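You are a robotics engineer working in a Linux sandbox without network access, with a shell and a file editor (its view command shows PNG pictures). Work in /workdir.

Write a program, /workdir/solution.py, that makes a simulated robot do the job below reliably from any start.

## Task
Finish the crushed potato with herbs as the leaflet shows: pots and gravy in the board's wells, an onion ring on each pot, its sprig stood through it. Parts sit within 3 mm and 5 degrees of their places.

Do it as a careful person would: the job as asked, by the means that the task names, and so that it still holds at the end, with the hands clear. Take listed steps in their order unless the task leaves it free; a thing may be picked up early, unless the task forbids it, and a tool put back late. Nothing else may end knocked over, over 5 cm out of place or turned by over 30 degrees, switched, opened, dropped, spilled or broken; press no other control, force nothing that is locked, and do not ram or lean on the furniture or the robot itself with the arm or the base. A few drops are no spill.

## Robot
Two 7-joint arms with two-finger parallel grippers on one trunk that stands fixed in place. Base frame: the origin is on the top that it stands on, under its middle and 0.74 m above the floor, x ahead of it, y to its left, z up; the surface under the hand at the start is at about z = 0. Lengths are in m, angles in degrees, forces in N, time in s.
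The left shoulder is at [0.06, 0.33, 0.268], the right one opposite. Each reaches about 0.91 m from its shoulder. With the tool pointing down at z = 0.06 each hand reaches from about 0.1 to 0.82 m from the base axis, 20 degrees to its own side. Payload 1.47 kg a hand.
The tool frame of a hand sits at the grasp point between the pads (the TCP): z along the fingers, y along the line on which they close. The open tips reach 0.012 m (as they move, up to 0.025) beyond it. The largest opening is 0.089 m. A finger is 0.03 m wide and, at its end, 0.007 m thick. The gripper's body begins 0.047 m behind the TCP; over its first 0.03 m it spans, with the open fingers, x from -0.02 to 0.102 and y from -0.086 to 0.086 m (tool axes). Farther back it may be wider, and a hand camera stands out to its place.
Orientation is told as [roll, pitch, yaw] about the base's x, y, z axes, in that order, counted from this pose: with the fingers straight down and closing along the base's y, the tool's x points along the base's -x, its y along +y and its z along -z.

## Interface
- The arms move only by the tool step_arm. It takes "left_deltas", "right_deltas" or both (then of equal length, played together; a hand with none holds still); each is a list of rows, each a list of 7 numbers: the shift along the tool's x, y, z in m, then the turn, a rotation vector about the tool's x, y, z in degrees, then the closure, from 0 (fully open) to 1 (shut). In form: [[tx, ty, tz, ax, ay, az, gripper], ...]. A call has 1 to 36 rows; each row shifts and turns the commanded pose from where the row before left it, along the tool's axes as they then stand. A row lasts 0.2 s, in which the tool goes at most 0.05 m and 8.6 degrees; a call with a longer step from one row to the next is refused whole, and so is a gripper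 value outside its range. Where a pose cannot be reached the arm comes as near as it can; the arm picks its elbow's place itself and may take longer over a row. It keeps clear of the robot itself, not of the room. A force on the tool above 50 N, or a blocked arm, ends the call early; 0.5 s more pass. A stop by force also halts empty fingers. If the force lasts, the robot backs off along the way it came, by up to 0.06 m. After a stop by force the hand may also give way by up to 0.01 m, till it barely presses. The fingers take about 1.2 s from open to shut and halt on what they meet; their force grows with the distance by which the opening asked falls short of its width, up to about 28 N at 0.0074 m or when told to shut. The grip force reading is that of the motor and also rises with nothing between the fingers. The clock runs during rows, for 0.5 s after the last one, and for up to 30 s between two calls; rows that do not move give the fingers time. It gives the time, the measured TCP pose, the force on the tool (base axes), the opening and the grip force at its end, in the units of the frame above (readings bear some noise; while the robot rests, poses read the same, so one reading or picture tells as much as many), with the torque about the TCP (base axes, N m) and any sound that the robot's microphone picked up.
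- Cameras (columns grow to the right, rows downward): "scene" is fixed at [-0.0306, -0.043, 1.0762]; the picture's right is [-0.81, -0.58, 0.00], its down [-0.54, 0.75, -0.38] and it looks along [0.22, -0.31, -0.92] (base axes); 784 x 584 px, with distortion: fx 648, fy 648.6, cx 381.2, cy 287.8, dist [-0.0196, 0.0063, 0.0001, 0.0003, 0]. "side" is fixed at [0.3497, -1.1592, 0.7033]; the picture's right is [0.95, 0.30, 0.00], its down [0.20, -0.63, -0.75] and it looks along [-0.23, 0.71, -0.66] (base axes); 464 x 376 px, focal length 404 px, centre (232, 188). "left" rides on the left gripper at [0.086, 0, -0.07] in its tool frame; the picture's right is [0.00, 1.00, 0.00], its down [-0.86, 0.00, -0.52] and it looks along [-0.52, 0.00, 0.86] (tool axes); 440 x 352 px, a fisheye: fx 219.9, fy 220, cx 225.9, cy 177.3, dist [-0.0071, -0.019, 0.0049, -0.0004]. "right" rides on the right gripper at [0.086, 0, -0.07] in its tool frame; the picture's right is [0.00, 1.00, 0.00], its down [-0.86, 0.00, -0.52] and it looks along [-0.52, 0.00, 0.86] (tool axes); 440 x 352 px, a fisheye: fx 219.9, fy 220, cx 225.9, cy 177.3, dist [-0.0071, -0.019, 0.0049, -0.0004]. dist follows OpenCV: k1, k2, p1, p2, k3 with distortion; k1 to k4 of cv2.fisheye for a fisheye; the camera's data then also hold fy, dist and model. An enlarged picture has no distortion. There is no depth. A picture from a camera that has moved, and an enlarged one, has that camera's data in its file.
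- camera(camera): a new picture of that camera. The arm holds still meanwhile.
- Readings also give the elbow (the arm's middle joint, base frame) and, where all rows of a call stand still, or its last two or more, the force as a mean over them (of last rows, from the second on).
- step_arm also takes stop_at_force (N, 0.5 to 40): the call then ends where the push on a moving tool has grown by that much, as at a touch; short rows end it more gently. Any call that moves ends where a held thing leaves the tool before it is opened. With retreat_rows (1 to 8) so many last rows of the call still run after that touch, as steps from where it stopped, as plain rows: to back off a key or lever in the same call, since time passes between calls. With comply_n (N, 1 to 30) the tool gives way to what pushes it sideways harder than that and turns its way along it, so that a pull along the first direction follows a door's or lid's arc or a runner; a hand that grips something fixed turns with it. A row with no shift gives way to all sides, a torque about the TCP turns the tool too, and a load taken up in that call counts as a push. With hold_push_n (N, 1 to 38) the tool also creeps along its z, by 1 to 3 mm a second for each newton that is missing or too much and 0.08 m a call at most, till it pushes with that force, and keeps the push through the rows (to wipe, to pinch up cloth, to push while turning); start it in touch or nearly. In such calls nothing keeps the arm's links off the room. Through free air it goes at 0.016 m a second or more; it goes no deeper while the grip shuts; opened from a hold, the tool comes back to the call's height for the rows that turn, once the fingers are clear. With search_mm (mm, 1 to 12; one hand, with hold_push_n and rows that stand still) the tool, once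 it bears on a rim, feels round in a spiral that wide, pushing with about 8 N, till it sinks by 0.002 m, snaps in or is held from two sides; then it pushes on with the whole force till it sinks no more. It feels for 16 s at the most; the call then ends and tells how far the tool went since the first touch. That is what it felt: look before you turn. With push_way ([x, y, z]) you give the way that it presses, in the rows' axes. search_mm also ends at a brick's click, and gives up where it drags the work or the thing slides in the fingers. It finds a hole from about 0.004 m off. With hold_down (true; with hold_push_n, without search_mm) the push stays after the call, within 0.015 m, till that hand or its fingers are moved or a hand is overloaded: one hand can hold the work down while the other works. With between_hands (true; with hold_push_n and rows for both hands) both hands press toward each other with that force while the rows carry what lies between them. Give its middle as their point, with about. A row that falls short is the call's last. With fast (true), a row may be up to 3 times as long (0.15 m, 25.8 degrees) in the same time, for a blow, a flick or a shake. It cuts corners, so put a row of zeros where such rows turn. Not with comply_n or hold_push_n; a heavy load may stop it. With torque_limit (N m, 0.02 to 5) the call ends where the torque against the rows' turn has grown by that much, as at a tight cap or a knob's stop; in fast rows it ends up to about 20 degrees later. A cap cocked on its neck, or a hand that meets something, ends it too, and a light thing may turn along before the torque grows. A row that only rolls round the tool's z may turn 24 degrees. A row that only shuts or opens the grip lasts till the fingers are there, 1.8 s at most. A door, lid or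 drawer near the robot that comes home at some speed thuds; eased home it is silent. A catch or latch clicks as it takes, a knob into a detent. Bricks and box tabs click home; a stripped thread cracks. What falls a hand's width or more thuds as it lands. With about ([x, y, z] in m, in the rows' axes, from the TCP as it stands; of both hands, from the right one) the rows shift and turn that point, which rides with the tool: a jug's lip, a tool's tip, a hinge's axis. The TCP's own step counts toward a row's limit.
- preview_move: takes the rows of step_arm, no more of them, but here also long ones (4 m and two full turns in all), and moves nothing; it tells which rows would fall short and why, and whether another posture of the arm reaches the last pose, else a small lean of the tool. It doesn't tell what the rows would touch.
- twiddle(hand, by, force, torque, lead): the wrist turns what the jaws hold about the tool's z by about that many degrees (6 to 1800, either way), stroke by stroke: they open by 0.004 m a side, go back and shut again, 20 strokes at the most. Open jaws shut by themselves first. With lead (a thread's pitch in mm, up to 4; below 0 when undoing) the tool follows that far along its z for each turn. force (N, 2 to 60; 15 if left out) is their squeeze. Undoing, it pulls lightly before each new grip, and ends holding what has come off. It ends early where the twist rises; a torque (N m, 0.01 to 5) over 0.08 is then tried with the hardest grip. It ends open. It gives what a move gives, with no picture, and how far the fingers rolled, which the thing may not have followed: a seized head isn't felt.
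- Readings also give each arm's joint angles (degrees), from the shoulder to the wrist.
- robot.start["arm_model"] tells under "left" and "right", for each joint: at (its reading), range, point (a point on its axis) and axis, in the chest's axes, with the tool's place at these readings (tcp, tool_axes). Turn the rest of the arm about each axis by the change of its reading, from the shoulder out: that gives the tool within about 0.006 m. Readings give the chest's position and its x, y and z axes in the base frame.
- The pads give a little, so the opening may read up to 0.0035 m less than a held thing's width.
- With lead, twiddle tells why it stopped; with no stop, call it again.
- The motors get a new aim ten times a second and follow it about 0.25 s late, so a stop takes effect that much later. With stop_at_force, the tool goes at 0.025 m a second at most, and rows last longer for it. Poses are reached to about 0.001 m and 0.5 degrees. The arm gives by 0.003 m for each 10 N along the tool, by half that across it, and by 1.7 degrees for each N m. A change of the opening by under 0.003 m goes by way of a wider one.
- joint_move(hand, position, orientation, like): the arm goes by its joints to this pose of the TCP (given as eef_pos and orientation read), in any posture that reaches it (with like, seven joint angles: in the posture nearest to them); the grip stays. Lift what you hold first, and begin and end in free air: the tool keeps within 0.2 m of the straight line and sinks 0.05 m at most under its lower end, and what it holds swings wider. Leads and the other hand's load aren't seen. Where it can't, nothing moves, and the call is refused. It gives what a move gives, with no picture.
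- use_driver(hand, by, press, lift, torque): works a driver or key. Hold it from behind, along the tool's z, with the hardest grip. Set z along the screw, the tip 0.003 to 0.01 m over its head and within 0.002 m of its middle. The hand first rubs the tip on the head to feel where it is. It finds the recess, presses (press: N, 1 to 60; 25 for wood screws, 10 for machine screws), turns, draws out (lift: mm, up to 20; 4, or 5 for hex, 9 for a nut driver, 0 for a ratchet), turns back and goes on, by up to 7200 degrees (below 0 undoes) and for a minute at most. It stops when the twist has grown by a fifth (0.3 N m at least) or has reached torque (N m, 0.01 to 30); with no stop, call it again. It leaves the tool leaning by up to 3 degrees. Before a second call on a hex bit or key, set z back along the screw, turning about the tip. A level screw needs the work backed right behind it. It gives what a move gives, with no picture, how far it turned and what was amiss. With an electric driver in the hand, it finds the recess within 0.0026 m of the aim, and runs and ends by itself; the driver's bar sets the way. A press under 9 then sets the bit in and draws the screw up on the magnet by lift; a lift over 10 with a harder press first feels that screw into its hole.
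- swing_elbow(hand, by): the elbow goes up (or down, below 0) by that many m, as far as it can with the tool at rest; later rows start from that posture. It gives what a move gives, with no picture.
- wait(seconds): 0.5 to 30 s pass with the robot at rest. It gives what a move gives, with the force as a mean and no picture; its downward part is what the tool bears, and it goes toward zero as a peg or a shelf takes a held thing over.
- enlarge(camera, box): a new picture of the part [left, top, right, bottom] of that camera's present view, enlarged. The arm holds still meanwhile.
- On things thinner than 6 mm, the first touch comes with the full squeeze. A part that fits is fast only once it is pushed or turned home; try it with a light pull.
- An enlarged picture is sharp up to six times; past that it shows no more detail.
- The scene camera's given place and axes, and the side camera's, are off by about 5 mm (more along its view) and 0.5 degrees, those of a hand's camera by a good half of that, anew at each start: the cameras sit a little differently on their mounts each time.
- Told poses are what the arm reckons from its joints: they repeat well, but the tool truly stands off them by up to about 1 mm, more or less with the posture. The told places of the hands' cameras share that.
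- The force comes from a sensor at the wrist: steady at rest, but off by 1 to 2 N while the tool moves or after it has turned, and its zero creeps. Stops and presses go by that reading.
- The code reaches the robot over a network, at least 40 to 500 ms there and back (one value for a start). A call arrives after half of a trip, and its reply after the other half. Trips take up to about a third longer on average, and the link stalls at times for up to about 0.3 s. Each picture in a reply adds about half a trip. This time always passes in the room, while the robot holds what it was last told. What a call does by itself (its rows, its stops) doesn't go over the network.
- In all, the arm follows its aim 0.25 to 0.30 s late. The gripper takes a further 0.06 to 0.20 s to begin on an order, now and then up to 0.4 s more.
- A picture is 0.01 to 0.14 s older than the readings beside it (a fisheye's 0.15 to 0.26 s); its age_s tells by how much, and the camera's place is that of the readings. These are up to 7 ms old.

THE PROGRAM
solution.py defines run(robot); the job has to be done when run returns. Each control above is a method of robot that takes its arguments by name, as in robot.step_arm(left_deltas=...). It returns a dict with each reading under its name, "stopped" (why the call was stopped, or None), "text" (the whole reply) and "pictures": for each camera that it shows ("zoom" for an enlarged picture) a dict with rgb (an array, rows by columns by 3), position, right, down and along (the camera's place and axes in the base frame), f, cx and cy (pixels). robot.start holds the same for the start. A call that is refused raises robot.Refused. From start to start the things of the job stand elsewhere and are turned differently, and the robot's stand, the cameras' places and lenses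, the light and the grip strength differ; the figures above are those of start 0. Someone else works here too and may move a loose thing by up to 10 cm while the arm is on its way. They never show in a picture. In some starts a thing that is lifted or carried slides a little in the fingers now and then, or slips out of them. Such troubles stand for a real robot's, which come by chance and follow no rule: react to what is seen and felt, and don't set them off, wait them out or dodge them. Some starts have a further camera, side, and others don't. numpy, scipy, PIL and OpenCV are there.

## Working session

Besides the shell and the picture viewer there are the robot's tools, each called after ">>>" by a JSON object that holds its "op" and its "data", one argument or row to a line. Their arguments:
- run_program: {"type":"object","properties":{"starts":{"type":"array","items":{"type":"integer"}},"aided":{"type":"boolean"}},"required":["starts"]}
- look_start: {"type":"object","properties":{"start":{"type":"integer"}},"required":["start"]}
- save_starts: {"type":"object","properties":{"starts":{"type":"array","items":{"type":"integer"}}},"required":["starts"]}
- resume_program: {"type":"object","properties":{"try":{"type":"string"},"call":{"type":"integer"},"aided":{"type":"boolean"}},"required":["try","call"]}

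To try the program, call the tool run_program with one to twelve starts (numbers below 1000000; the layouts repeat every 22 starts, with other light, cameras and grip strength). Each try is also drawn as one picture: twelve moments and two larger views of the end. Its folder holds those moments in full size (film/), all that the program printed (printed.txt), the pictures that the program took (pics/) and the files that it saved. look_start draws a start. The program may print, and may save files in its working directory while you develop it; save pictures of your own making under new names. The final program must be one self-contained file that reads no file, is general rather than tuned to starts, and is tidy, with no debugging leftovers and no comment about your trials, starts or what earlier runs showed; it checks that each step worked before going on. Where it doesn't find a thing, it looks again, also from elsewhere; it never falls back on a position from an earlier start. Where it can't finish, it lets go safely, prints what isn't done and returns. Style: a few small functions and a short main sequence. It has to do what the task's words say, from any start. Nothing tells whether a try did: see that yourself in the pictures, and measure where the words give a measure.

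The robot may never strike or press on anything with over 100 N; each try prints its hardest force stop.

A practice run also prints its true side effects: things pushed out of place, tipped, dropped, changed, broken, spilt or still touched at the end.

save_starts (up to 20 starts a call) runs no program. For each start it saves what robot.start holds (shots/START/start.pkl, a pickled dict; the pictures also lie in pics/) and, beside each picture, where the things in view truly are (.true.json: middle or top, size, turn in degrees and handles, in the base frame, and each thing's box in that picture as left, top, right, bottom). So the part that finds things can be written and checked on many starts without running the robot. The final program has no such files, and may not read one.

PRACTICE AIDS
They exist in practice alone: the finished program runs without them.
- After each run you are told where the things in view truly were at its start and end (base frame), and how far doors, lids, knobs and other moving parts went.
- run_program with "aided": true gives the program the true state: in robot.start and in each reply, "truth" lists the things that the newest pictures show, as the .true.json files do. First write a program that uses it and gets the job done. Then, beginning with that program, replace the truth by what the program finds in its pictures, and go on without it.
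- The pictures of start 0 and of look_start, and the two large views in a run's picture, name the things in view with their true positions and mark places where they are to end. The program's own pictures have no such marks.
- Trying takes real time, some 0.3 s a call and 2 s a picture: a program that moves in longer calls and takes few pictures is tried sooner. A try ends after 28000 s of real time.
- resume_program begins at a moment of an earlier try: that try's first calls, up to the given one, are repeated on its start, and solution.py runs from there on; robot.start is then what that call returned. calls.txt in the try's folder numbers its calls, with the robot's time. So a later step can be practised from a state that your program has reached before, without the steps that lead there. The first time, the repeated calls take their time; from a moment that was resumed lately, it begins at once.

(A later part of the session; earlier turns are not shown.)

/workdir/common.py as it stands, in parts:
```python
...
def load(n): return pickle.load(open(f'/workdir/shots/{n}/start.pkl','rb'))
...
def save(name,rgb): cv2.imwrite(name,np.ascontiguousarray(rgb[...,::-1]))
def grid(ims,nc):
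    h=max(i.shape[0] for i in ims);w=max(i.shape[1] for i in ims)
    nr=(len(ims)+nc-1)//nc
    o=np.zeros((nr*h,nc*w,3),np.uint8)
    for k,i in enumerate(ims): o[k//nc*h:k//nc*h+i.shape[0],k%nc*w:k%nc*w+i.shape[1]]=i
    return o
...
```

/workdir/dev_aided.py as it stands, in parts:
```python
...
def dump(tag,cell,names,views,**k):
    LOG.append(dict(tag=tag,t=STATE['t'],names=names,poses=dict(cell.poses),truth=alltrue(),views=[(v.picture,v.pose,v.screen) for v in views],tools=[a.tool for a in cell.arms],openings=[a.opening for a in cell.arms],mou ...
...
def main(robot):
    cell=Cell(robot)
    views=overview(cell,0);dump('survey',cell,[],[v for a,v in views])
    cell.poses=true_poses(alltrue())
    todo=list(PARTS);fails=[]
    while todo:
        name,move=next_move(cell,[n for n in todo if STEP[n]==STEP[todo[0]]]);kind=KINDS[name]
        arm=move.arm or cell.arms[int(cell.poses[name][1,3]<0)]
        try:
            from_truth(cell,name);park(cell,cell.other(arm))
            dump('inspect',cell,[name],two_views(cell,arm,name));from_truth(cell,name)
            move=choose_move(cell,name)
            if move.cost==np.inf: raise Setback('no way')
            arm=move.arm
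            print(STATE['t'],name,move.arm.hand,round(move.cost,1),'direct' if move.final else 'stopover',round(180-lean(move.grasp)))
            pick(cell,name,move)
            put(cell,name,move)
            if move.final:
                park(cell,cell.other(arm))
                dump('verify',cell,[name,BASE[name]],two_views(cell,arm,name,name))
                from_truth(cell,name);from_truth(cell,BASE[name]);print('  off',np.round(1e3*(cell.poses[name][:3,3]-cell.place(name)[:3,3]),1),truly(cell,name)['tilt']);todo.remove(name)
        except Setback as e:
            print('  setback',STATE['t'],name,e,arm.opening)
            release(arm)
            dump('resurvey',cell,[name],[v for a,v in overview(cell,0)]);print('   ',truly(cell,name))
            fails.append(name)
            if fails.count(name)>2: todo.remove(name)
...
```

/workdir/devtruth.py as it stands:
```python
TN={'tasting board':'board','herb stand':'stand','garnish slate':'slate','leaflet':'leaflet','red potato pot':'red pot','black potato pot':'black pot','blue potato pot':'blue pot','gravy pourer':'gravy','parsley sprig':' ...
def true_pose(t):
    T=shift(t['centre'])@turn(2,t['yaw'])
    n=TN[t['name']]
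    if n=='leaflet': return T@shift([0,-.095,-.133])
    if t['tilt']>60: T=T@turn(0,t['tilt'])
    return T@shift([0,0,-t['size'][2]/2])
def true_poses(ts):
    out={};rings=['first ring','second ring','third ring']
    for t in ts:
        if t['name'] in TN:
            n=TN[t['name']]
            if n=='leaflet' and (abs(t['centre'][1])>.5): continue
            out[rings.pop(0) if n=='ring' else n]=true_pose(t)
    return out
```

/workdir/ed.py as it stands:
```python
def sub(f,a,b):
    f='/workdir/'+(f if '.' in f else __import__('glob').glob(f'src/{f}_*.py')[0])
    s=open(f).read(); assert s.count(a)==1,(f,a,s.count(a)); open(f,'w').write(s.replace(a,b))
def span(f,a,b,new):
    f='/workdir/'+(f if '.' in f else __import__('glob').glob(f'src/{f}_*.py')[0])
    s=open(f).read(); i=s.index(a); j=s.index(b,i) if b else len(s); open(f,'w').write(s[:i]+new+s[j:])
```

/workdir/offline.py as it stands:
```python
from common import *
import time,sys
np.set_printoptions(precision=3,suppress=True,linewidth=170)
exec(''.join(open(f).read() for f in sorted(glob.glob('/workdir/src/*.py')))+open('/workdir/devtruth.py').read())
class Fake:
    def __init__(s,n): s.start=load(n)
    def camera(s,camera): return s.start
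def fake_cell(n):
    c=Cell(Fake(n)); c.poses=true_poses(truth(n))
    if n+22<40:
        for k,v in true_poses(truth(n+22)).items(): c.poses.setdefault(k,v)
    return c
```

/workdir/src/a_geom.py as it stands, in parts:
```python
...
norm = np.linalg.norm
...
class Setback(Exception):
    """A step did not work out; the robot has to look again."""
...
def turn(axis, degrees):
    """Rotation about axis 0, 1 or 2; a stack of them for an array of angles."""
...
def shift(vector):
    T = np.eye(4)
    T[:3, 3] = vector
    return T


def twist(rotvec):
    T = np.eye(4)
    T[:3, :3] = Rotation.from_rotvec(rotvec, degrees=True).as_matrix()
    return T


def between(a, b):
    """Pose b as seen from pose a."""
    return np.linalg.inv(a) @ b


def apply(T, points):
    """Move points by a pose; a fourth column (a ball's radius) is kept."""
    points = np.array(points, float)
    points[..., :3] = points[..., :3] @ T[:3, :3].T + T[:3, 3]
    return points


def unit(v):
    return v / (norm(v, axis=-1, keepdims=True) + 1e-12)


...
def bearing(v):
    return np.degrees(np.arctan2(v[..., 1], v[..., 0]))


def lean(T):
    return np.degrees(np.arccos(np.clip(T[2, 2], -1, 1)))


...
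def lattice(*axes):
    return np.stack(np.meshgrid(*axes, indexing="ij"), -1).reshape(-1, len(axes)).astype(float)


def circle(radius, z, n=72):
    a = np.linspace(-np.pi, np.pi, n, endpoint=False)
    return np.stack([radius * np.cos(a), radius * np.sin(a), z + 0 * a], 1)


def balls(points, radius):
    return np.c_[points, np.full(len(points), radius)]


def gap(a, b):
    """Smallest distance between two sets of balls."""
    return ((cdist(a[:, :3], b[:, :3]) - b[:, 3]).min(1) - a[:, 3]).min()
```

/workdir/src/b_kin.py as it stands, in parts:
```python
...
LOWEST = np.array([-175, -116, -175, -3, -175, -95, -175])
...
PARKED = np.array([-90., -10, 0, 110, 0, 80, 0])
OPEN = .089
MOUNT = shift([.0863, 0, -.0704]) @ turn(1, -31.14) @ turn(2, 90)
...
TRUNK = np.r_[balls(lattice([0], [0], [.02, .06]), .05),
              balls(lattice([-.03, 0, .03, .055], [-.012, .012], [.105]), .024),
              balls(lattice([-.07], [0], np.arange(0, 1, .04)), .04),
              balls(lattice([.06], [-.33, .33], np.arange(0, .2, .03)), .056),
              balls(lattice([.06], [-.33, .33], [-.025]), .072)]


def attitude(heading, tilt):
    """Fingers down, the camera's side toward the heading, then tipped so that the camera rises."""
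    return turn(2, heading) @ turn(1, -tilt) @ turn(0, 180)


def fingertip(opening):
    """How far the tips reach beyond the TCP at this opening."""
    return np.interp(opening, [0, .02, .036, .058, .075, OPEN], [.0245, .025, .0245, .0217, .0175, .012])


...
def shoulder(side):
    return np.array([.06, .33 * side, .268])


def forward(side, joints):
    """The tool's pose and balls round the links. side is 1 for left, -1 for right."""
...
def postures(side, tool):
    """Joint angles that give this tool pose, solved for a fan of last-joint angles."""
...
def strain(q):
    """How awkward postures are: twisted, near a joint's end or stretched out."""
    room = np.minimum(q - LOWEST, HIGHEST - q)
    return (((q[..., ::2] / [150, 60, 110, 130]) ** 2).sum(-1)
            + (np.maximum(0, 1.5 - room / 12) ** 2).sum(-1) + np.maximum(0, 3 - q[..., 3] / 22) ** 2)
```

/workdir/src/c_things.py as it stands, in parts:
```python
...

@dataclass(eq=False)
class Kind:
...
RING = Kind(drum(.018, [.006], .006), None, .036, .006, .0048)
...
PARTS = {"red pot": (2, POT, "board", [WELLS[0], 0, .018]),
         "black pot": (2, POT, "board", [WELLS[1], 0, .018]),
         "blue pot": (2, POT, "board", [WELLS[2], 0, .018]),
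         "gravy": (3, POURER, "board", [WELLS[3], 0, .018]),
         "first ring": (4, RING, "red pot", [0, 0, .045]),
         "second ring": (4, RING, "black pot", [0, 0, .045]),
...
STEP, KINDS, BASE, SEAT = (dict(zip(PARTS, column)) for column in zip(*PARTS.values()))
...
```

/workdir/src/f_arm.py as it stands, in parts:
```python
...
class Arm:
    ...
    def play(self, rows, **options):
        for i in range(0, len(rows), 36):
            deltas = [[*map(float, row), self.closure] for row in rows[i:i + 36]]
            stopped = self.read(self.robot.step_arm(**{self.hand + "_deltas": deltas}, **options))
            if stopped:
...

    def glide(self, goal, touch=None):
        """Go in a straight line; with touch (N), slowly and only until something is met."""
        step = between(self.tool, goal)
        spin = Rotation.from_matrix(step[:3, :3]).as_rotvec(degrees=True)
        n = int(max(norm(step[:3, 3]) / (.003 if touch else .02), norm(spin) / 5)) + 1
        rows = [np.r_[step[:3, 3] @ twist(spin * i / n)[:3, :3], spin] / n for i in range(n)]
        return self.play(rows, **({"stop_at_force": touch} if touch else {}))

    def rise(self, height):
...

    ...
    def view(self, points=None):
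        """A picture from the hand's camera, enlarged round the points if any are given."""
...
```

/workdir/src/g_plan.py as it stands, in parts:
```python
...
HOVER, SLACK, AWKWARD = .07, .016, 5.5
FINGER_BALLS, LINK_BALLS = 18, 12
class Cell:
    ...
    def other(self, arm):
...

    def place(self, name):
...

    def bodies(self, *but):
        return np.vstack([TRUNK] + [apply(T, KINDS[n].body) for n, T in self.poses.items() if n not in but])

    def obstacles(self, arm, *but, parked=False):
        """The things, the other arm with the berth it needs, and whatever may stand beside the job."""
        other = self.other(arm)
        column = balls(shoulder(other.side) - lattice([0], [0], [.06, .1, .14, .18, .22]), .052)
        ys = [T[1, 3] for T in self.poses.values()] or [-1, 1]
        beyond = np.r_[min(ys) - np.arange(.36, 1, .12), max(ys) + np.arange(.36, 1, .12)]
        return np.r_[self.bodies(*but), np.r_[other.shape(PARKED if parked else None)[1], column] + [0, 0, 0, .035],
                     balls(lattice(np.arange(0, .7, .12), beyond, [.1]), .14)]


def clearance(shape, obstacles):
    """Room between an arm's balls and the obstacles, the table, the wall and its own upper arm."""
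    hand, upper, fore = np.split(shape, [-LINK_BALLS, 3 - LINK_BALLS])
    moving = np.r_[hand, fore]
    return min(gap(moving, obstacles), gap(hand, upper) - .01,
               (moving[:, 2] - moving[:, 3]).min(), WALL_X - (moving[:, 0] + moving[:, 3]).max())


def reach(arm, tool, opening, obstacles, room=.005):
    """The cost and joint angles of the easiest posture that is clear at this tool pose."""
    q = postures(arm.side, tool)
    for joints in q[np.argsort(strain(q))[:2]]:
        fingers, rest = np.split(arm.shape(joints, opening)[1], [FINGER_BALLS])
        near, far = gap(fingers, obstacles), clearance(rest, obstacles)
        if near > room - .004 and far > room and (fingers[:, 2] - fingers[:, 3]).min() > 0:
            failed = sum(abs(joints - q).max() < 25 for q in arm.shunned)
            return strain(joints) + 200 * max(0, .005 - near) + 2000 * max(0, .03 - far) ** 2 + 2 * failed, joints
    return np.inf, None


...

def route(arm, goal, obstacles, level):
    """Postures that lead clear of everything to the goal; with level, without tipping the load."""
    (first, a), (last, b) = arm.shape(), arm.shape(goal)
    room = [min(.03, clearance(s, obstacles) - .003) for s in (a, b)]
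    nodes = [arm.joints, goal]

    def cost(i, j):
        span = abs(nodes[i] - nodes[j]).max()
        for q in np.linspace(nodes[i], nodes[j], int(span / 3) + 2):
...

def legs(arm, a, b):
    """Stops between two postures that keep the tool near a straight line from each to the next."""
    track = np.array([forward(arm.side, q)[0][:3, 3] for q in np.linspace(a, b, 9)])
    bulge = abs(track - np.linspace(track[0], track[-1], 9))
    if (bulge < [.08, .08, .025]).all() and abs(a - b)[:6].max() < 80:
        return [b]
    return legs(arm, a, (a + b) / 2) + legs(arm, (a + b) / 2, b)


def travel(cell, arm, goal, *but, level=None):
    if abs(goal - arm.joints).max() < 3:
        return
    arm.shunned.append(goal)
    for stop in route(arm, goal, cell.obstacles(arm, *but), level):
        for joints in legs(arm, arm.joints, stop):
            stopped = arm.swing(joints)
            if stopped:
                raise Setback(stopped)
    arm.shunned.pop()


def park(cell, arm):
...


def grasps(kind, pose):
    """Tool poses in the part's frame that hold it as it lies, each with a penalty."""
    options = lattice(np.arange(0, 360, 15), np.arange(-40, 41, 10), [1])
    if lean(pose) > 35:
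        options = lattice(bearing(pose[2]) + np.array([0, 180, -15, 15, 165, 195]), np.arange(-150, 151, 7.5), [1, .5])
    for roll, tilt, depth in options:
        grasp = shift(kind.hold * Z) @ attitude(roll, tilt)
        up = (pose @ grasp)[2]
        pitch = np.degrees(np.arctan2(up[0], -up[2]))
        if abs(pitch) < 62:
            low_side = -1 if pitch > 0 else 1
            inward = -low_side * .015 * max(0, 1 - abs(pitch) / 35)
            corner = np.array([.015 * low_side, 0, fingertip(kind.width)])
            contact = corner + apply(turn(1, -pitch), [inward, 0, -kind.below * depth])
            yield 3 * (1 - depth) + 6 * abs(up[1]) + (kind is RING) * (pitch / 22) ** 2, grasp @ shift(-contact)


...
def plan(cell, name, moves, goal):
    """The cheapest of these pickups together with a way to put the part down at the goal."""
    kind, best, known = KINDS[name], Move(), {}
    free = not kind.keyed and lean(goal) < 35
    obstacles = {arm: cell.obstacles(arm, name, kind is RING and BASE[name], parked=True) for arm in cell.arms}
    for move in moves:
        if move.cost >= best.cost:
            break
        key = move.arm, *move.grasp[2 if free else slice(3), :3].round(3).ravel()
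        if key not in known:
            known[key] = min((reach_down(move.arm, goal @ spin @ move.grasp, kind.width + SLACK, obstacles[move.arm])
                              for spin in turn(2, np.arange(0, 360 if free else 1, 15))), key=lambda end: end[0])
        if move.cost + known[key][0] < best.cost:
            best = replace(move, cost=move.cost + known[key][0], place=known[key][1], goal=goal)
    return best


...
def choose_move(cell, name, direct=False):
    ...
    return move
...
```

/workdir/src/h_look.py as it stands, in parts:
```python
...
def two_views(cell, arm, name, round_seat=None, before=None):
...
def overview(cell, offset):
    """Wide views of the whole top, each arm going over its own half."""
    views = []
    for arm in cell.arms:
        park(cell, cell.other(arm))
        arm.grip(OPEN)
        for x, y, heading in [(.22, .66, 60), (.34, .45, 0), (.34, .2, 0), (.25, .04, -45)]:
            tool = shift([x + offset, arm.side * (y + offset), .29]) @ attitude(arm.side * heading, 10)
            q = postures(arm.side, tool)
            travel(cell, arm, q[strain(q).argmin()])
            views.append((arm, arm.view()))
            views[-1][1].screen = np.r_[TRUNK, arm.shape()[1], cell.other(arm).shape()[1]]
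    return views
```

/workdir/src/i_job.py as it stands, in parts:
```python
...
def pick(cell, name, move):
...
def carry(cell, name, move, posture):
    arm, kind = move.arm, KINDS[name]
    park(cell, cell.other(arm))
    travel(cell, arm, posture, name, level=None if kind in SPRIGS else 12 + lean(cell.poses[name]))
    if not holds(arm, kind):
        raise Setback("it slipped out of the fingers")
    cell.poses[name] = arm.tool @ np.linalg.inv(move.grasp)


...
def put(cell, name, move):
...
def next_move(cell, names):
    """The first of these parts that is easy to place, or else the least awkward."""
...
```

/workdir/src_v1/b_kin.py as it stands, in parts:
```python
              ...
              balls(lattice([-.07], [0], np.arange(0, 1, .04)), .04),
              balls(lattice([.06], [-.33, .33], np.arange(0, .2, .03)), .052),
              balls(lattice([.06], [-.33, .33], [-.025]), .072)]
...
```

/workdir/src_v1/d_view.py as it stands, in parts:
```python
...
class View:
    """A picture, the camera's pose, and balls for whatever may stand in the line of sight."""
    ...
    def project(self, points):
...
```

```bash
cd /workdir && python - <<'EOF'
from ed import *
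sub('b',"np.arange(0, .2, .03)), .056),","np.arange(0, .2, .03)), .052),")
sub('b','''[-.025]), .072)]
''','''[-.025]), .072)]
KEEP_OUT = balls(lattice([.06], [-.33, .33], np.linspace(.05, .2, 6)), np.tile([.086] * 3 + [.072] * 3, 2))
''')
sub('g',"np.vstack([TRUNK] + [","np.vstack([TRUNK, KEEP_OUT] + [")
sub('g','''        other = self.other(arm)
        column = balls(shoulder(other.side) - lattice([0], [0], [.06, .1, .14, .18, .22]), .052)
''','''        other = np.r_[self.other(arm).shape(PARKED if parked else None)[1], TRUNK[TRUNK[:, 1] * arm.side < -.1]]
''')
sub('g',"np.r_[other.shape(PARKED if parked else None)[1], column] + [0, 0, 0, .035],","other[other[:, 2] > .04] + [0, 0, 0, .035],")
sub('g',"gap(hand, upper) - .01,","gap(hand, upper),")
span('g','def route','def legs','''def waypoints(arm, a, b):
    """Postures round the way from a to b: higher, drawn in toward the shoulder or shifted aside."""
    heights = [arm.shape(q)[0][2, 3] for q in (a, b)]
    for share, lift in lattice([0, .3, .7, 1], [0, .04, .11, .22]):
        q = a + share * (b - a)
        tool = arm.shape(q)[0]
        tool[2, 3] = np.interp(share, [0, 1], heights) + lift
        out = (tool[:3, 3] - shoulder(arm.side)) * [1, 1, 0]
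        for aside in (0 * X, .2 * unit(out) - .6 * out, .1 * X, -.1 * X, .1 * Y, -.1 * Y):
            options = postures(arm.side, shift(aside) @ tool)
            if len(options):
                yield options[(norm(options - q, axis=1) + 30 * strain(options)).argmin()]


def route(arm, goal, obstacles, level):
    """Postures that lead clear of everything to the goal; with level, without tipping the load further."""
    nodes = np.array([arm.joints, goal, PARKED, *waypoints(arm, arm.joints, goal)])
    tools, shapes = zip(*map(arm.shape, nodes))
    room = np.array([clearance(shape, obstacles) - .003 for shape in shapes[:2]])

    def clear(q):
        tool, shape = arm.shape(q)
        return (clearance(shape, obstacles) > min(.025, *(room + abs(q - nodes[:2]).max(1) / 1500))
                and tool[2, :3] @ tools[0][2, :3] >= np.cos(np.radians(level)))

    usable, heights = np.array([clear(q) for q in nodes]), np.array(tools)[:, 2, 3]
    costs = (25 + cdist(nodes, nodes) + 400 * np.maximum.outer(heights, heights)) * np.outer(usable, usable)
    for _ in range(400):
        toward_goal = shortest_path(costs, indices=1, return_predecessors=True)[1]
        path = [0]
        while toward_goal[path[-1]] >= 0:
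            i, j = path[-1], toward_goal[path[-1]]
            if not all(map(clear, np.linspace(nodes[i], nodes[j], int(norm(nodes[i] - nodes[j]) / 3) + 2))):
                costs[i, j] = costs[j, i] = 0
                break
            path.append(j)
        if path[-1] == 1:
            return nodes[path[1:]]
    raise Setback(f"no clear way for the {arm.hand} arm")


''')
span('g','def legs','def travel','''def legs(arm, a, b):
    """Stops between two postures, so close that the tool goes nearly straight and a load tips little."""
    track = np.array([forward(arm.side, q)[0][:3] for q in np.linspace(a, b, 9)])
    bulge = abs(track - np.linspace(track[0], track[-1], 9))[..., 3]
    gentle = arm.closure < 1 or (track[:, 2, :3] @ track[0, 2, :3]).min() > np.cos(np.radians(20))
    if gentle and (bulge < [.08, .08, .025]).all() and abs(a - b)[:6].max() < 80:
        return [b]
    return legs(arm, a, (a + b) / 2) + legs(arm, (a + b) / 2, b)


''')
sub('g',"*but, level=None):","*but, level=180):")
sub('i',"level=None if","level=180 if")
sub('g',"np.arange(-40, 41, 10), [1])","np.arange(-40, 41, 10), [0, 1] if kind is RING else [0])")
sub('g',"7.5), [1, .5])","7.5), [0, 1])")
span('g',"    for roll, tilt, depth in options","@dataclass",'''    for roll, tilt, scant in options:
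        grasp = shift(kind.hold * Z) @ attitude(roll, tilt)
        up = (pose @ grasp)[2]
        pitch = np.degrees(np.arctan2(up[0], -up[2]))
        inward, below = .015 * max(0, 1 - abs(pitch) / 40), kind.below
        if scant:
            inward, below = (.017, below) if kind is RING else (inward, below / 2)
        if abs(pitch) < (25 if scant and kind is RING else 62):
            low_side = -1 if pitch > 0 else 1
            corner = np.array([.015 * low_side, 0, fingertip(kind.width)])
            contact = corner + apply(turn(1, -pitch), [-low_side * inward, 0, -below])
            yield 1.5 * scant + 6 * abs(up[1]) + (kind is RING) * (pitch / 22) ** 2, grasp @ shift(-contact)


''')
sub('h','''    views = []
    for arm in cell.arms:
''','''    views = []
    for arm in cell.arms:
''')
sub('h',"arm.side * (y + offset), .29]","arm.side * (y + offset), .3]")
sub('dev_aided.py',"    views=overview(cell,0);dump('survey'","    for arm in cell.arms: arm.rise(max(0,.35-arm.tool[2,3]))\n    views=overview(cell,0);dump('survey'")
EOF
cat > dry.py <<'EOF'
from offline import *
N=[0]
def swing(s,q): s.joints=q;s.tool=forward(s.side,q)[0];N[0]+=1
def glide(s,goal,touch=None):
    q=postures(s.side,goal)
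    if len(q): s.joints=q[norm(q-s.joints,axis=1).argmin()]
    s.tool=goal
def grip(s,o): s.closure=1-o/OPEN;s.opening=o or W[0]
Arm.swing,Arm.glide,Arm.grip=swing,glide,grip
Arm.view=lambda s,p=None:View({},s.tool@MOUNT)
W=[0]
def recheck(*a): pass
def sight_in_hand(cell,arm,name):
    if KINDS[name] in SPRIGS:
        try: two_views(cell,cell.other(arm),name,name,arm.view())
        except Setback as e: out.append('NOWATCH '+str(e))
for n in map(int,sys.argv[1:]):
    c=fake_cell(n);t=time.time();out=[];N[0]=0
    P=c.poses;c.poses={}
    for arm in c.arms: arm.rise(max(0,.35-arm.tool[2,3]))
    overview(c,0);c.poses=P
    todo=list(PARTS)
    for p in PARTS:
        if p not in P: out.append('missing '+p);P[p]=shift([.3,0,-1])
    while todo:
        name,move=next_move(c,[p for p in todo if STEP[p]==STEP[todo[0]]]);W[0]=KINDS[name].width
        arm=move.arm or c.arms[int(c.poses[name][1,3]<0)]
        try:
            park(c,c.other(arm));two_views(c,arm,name)
            if move.cost>AWKWARD: move=choose_move(c,name)
            if move.cost==np.inf: raise Setback('no plan')
            pick(c,name,move);put(c,name,move)
            if move.cost>5 or not move.final: out.append(f'{name} {move.cost:.1f} {move.final}')
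            if not move.final: c.poses[name]=move.goal;continue
            c.poses[name]=c.place(name);park(c,c.other(move.arm));two_views(c,move.arm,name)
        except Setback as e:
            out.append(f'FAIL {name} {e}');c.poses[name]=c.place(name)
            for a in c.arms: a.load=None;a.swing(PARKED)
        todo.remove(name)
    print(n,out,N,round(time.time()-t),flush=True)
EOF
export OMP_NUM_THREADS=1; (python dry.py 7 9 0 1 2 3 4 5 6 8 10 > p1.txt 2>&1 & python dry.py 13 12 11 14 15 16 17 18 19 20 21 > p2.txt 2>&1; wait); cat p1.txt p2.txt
```

```text
Traceback (most recent call last):
  File "/workdir/dry.py", line 32, in <module>
    pick(c,name,move);put(c,name,move)
    ~~~~^^^^^^^^^^^^^
  File "<string>", line 645, in pick
NameError: name 'recheck' is not defined
Traceback (most recent call last):
  File "/workdir/dry.py", line 32, in <module>
    pick(c,name,move);put(c,name,move)
    ~~~~^^^^^^^^^^^^^
  File "<string>", line 645, in pick
NameError: name 'recheck' is not defined
```

```bash
cd /workdir && sed -i '1s/.*/exec(open("offline.py").read())/' dry.py; export OMP_NUM_THREADS=1; (python dry.py 7 9 0 1 2 3 4 5 6 8 10 > p1.txt 2>&1 & python dry.py 13 12 11 14 15 16 17 18 19 20 21 > p2.txt 2>&1; wait); cat p1.txt p2.txt
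cat > t.py <<'EOF'
from offline import *
ims=[]
for h in ('left','right'):
    for r in ('011_start7','011_start9'):
        L=pickle.load(open(f'runs/{r}/log.pkl','rb'))[0]
        p=[v[0] for v in L['views'] if v[0]['hand']==h][1]
        im=cv2.resize((255*(p['rgb'][190:300,50:390]/255.)**.6).astype('u1'),None,fx=2.5,fy=2.5,interpolation=cv2.INTER_CUBIC)
        for s in (1,-1):
            for P in lattice([-.015,.015],[s*.0445,s*.0515],[.012,-.015]):
                u=(View(p,MOUNT).project(P)-[50,190]+.5)*2.5;cv2.circle(im,tuple(u.astype(int)),2,(255,0,0),-1)
        ims.append(im)
save('v/a.png',grid(ims,2))
EOF
python t.py
```

```text
Still running in the background as job /tmp/bash_jobs.1000/e73e84c82269 (pid 2672).
```

View /workdir/v/a.png

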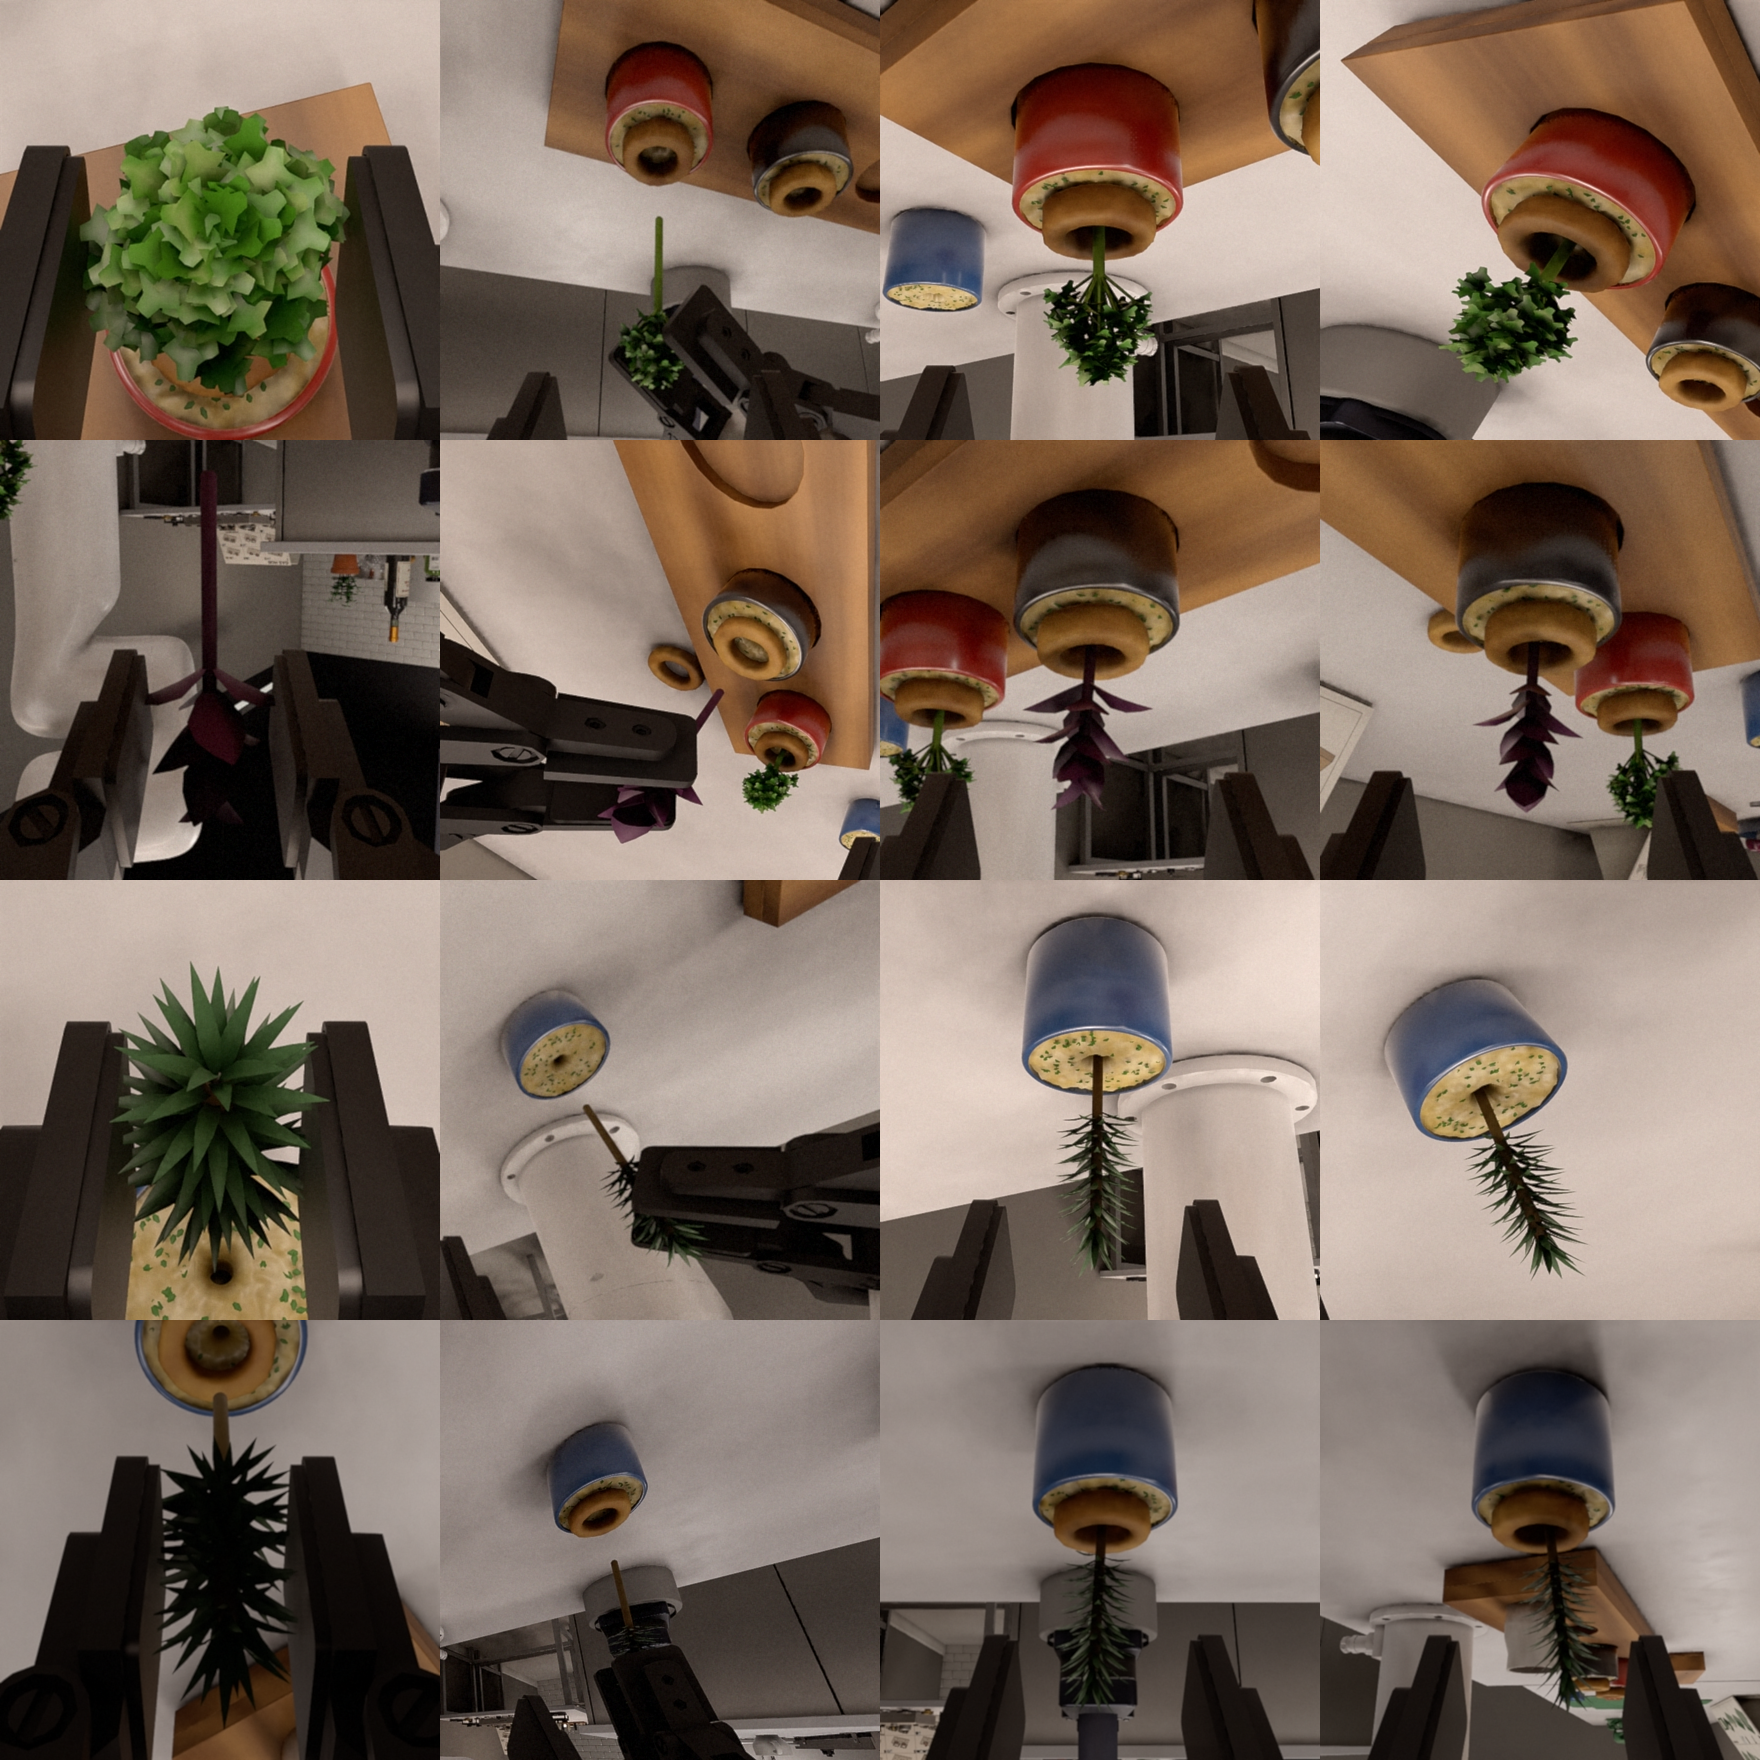

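```bash
cd /workdir && cat p1.txt p2.txt
```

```text
7 [] [146] 64
9 ['basil 5.0 True'] [128] 62
0 ['parsley 5.1 True'] [143] 38
1 ['FAIL red pot no clear way for the left arm'] [138] 40
2 [] [150] 42
3 [] [153] 53
4 ['parsley 6.8 False'] [152] 74
5 ['parsley 5.4 True'] [133] 52
6 ['parsley 5.1 True'] [144] 50
8 [] [135] 55
10 ['FAIL second ring no plan'] [131] 52
13 ['parsley 11.8 False'] [179] 72
12 ['FAIL parsley no clear way for the right arm'] [119] 62
11 [] [141] 36
14 ['FAIL parsley no clear way for the right arm'] [126] 41
15 [] [164] 42
16 ['FAIL parsley no clear way for the right arm'] [122] 45
17 ['FAIL gravy no clear way for the right arm'] [141] 57
18 [] [140] 49
19 ['parsley 4.2 False'] [159] 76
20 [] [142] 58
21 ['FAIL parsley no clear way for the right arm'] [131] 49
```

```bash
cd /workdir && python - <<'EOF'
from ed import *
sub('dry.py',"for n in map(int,sys.argv[1:]):","""_route=route
def route(arm,goal,ob,level):
    try: return _route(arm,goal,ob,level)
    except Setback:
        for q in (arm.joints,goal):
            t,s=arm.shape(q);D=cdist(s[:,:3],ob[:,:3])-ob[:,3]-s[:,3:];D[-12:-9]=9;i,j=np.unravel_index(D.argmin(),D.shape)
            print('   ',q.round(),t[:3,3],t[2,:3],round(clearance(s,ob),4),i,len(s),ob[j],D.min().round(4),level,arm.opening)
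        raise
for n in map(int,sys.argv[1:]):""")
EOF
export OMP_NUM_THREADS=1; (python dry.py 1 12 14  > p1.txt 2>&1 & python dry.py 16 17 21 > p2.txt 2>&1; wait); cat p1.txt p2.txt
cat > t2.py <<'EOF'
from offline import *
for n,name in [(10,'second ring')]:
    c=fake_cell(n)
    for p in list(PARTS)[:4]: c.poses[p]=c.place(p)
    pose=c.poses[name];arm=c.arms[1];rows=[]
    ob=c.obstacles(arm,name,parked=True)
    for pen,g in grasps(RING,pose):
        q=postures(arm.side,pose@g);qh=postures(-1,shift(.07*Z)@pose@g)
        if not len(q) or not len(qh): continue
        j=q[strain(q).argmin()];f,rest=np.split(arm.shape(j,.052)[1],[18]);jh=qh[((norm(qh - j, axis=1) / 70) ** 2 + strain(qh) / 4).argmin()]
        rows.append([pen,gap(f,ob),clearance(rest,ob),clearance(arm.shape(jh,.052)[1],ob),bearing((pose@g)[:,0]),*j.round(),*jh.round()])
    rows=np.array(rows);print(rows[np.argsort(-np.minimum(rows[:,2],rows[:,1]+.004))][:4])
EOF
python t2.py
```

```text
    [ 77. -50.   6. 157.  14.  55. -24.] [0.072 0.016 0.264] [ 0.342  0.    -0.94 ] 0.0383 21 49 [-0.07  0.    0.32  0.04] 0.0383 180 0.07100000000000001
    [ 83.   8.   9. 129.  -2.  44. -33.] [ 0.046 -0.129  0.111] [ 0.  0. -1.] 0.0162 45 49 [-0.07  0.    0.36  0.04] 0.0162 180 0.07100000000000001
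1 ['FAIL red pot no clear way for the left arm'] [138] 48
    [ -6.  97. -84. 147.  39. 110.  99.] [-0.02  -0.433  0.1  ] [ 0.866  0.    -0.5  ] 0.0094 15 61 [ 0.06  -0.33   0.11   0.086] 0.0094 180 0.034
    [ -43.   30.  -30.  159. -124.  -68.  -15.] [ 0.253 -0.34   0.1  ] [ 0.866  0.    -0.5  ] 0.026 22 61 [ 0.06  -0.33   0.11   0.086] 0.026 180 0.034
12 ['FAIL parsley no clear way for the right arm'] [119] 75
    [-53.  27.  10. 130. 158. -68.  -6.] [ 0.128 -0.51   0.103] [ 0.707  0.    -0.707] 0.0688 37 61 [ 0.06  -0.33   0.08   0.086] 0.0688 180 0.034
    [ 38.  14.   7. 110.   0. 100.   3.] [ 0.288 -0.093  0.18 ] [-0.707 -0.    -0.707] 0.0347 37 61 [ 0.284 -0.095  0.069  0.006] 0.0347 180 0.034
14 ['FAIL parsley no clear way for the right arm'] [126] 53
    [-44.  40.   9. 112. 143. -78. -15.] [ 0.187 -0.604  0.102] [ 0.793  0.    -0.609] 0.07 3 61 [ 0.176 -0.531 -0.004  0.008] 0.0877 180 0.034
    [ 47.  25.   1.  93.   4. 100.   6.] [ 0.327 -0.004  0.183] [-0.609 -0.    -0.793] 0.0347 37 61 [ 0.327 -0.011  0.069  0.006] 0.0347 180 0.034
16 ['FAIL parsley no clear way for the right arm'] [122] 54
    [65. 52.  5. 64. 36. 79. 63.] [0.174 0.311 0.116] [-0.643 -0.    -0.766] 0.0022 64 79 [0.06  0.33  0.12  0.087] 0.0022 12.0 0.044
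    [ 75. -19.   8. 158. -39.  64. -45.] [ 0.217 -0.1    0.134] [-0.643 -0.    -0.766] 0.0279 33 79 [ 0.055 -0.012  0.105  0.024] 0.0279 12.0 0.044
17 ['FAIL gravy no clear way for the right arm'] [141] 73
    [  63.    1.   22.  135.   -1.   44. -135.] [0.101 0.096 0.12 ] [ 0. -0. -1.] 0.0476 33 49 [0.03  0.012 0.105 0.024] 0.0476 180 0.05
    [ 78.  12.  17. 124. -18.  56. -39.] [0.069 0.108 0.103] [-0.259  0.    -0.966] 0.0104 44 49 [-0.07  0.    0.4   0.04] 0.0104 180 0.05
21 ['FAIL parsley no clear way for the right arm'] [131] 54
[[  1.86    0.      0.013  -0.004 -14.    -14.    -21.      1.    176.      1.     55.      0.    -14.    -40.      1.    173.      1.     77.      0.   ]
 [  3.306  -0.001   0.009  -0.004 -14.    -15.     -7.      2.    168.      1.     59.      0.    -14.    -24.      1.    166.      1.     79.      0.   ]
 [  2.326   0.011   0.003   0.005 -14.     39.    -90.    -86.    176.    -71.    103.     51.     43.    -93.    -64.    172.    -49.    109.     54.   ]
 [  2.326   0.005   0.001  -0.001   1.     45.    -85.    -84.    177.    -70.    101.     42.     50.    -91.    -62.    172.    -49.    110.     45.   ]]
```

View /workdir/v/a.png

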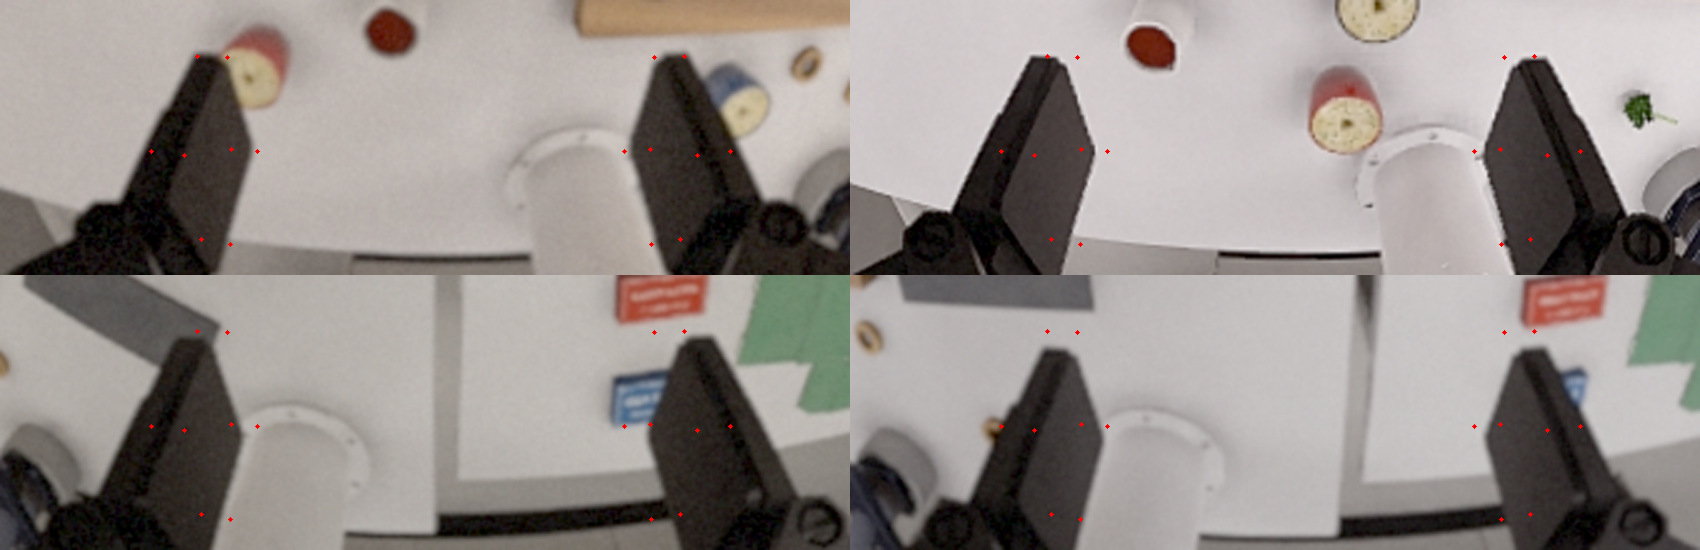

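```bash
cd /workdir && python - <<'EOF'
from ed import *
span('g','def waypoints','def route','''def waypoints(arm, a, b):
    """Postures round the way from a to b: with the tool higher or aside, or the joints out of step."""
    first, last = arm.shape(a)[0], arm.shape(b)[0]
    for share, lift in lattice([0, .3, .7, 1], [0, .04, .11, .22]):
        tool = shift(share * (last - first)[:3, 3] + lift * Z) @ first @ twist(share * spin(between(first, last)))
        out = (tool[:3, 3] - shoulder(arm.side)) * [1, 1, 0]
        for aside in (0 * X, .2 * unit(out) - .6 * out, .1 * X, -.1 * X, .1 * Y, -.1 * Y):
            options = postures(arm.side, shift(aside) @ tool)
            if len(options):
                yield options[(norm(options - a - share * (b - a), axis=1) + 30 * strain(options)).argmin()]
    for shares in np.random.default_rng(0).random((80, 8)):
        yield np.maximum(a + shares[:7] * (b - a) - [0, 60 * shares[7], 0, 0, 0, 0, 0], LOWEST + 10)


''')
sub('a','def between','''def spin(T):
    return Rotation.from_matrix(T[:3, :3]).as_rotvec(degrees=True)


def between''')
span('f',"        spin = Rotation","        return self.play(rows, **(","""        n = int(max(norm(step[:3, 3]) / (.003 if touch else .02), norm(spin(step)) / 5)) + 1
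        rows = [np.r_[step[:3, 3] @ twist(spin(step) * i / n)[:3, :3], spin(step)] / n for i in range(n)]
""")
sub('g',"goal @ spin @ move.grasp","goal @ yaw @ move.grasp");sub('g',"for spin in turn","for yaw in turn")
sub('g',"min(.025, *(room + abs(q - nodes[:2]).max(1) / 1500))","min(.02, *(room + abs(q - nodes[:2]).max(1) / 2500))")
span('g','def reach(','def waypoints','''def crowding(arm, joints, opening, obstacles, room):
    """What it costs to come this near to the obstacles; the fingertips may come nearer than the rest."""
    fingers, rest = np.split(arm.shape(joints, opening)[1], [FINGER_BALLS])
    near, far = gap(fingers, obstacles), clearance(rest, obstacles)
    if near < room - .004 or far < room or (fingers[:, 2] < fingers[:, 3]).any():
        return np.inf
    return 200 * max(0, .005 - near) + 2500 * max(0, .03 - far) ** 2


def reach(arm, tool, opening, obstacles, room=.005):
    """The cost and joint angles of the easiest posture that is clear at this tool pose."""
    q = postures(arm.side, tool)
    for joints in q[np.argsort(strain(q))[:2]]:
        cost = strain(joints) + crowding(arm, joints, opening, obstacles, room)
        if cost < np.inf:
            return cost + 2 * sum(abs(joints - failed).max() < 25 for failed in arm.shunned), joints
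    return np.inf, None


def reach_down(arm, tool, opening, obstacles):
    """The cost of coming straight down to this tool pose, and the posture from which to begin."""
    cost, low = reach(arm, tool, opening, obstacles)
    q = postures(arm.side, shift(HOVER * Z) @ tool) if cost < np.inf else []
    if not len(q):
        return np.inf, None
    extra = (norm(q - low, axis=1) / 70) ** 2 + strain(q) / 4 + ((180 - lean(tool)) / 50) ** 2
    high = q[extra.argmin()]
    return cost + extra.min() + crowding(arm, high, opening, obstacles, .005) / 2, high


''')
sub('g','''            inward, below = (.017, below) if kind is RING else (inward, below / 2)
        if abs(pitch) < (25 if scant and kind is RING else 62):''','''            inward, below = (inward + .008, below) if kind is RING else (inward, below / 2)
        if abs(pitch) < (35 if scant and kind is RING else 62):''')
sub('b','''np.maximum(0, 3 - q[..., 3] / 22) ** 2)''','''np.maximum(0, 3 - q[..., 3] / 22) ** 2
            + np.maximum(0, abs(q[..., 1]) / 20 - 3) ** 2)''')
sub('b',"twisted, near a joint's end or stretched out","twisted, near a joint's end, stretched out or low in the elbow")
EOF
export OMP_NUM_THREADS=1; (python dry.py 10 1 12 14 16 17 21 13 9 7 4 0 2 3 5 6 8 11 15 18 19 20 > p1.txt 2>&1 &) 
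cat > t.py <<'EOF'
from offline import *
ims=[]
for r,name,tag,k in [('011_start7','gravy','inspect',0),('011_start9','gravy','inspect',1),('011_start10','gravy','inspect',0),('011_start13','gravy','verify',0),('011_start7','red pot','inspect',0),('011_start9','blue pot','verify',1),('011_start10','black pot','hand',1),('011_start13','gravy','hand',1),('011_start7','third ring','inspect',0),('011_start7','third ring','hand',0),('011_start9','red pot','hand',0),('011_start10','gravy','hand',0)]:
    l=[l for l in pickle.load(open(f'runs/{r}/log.pkl','rb')) if l['tag']==tag and l['names'][0]==name][0]
    ims.append(l['views'][k][0]['rgb'])
save('v/a.png',grid(ims,4))
EOF
python t.py
```

```text
(no output)
```

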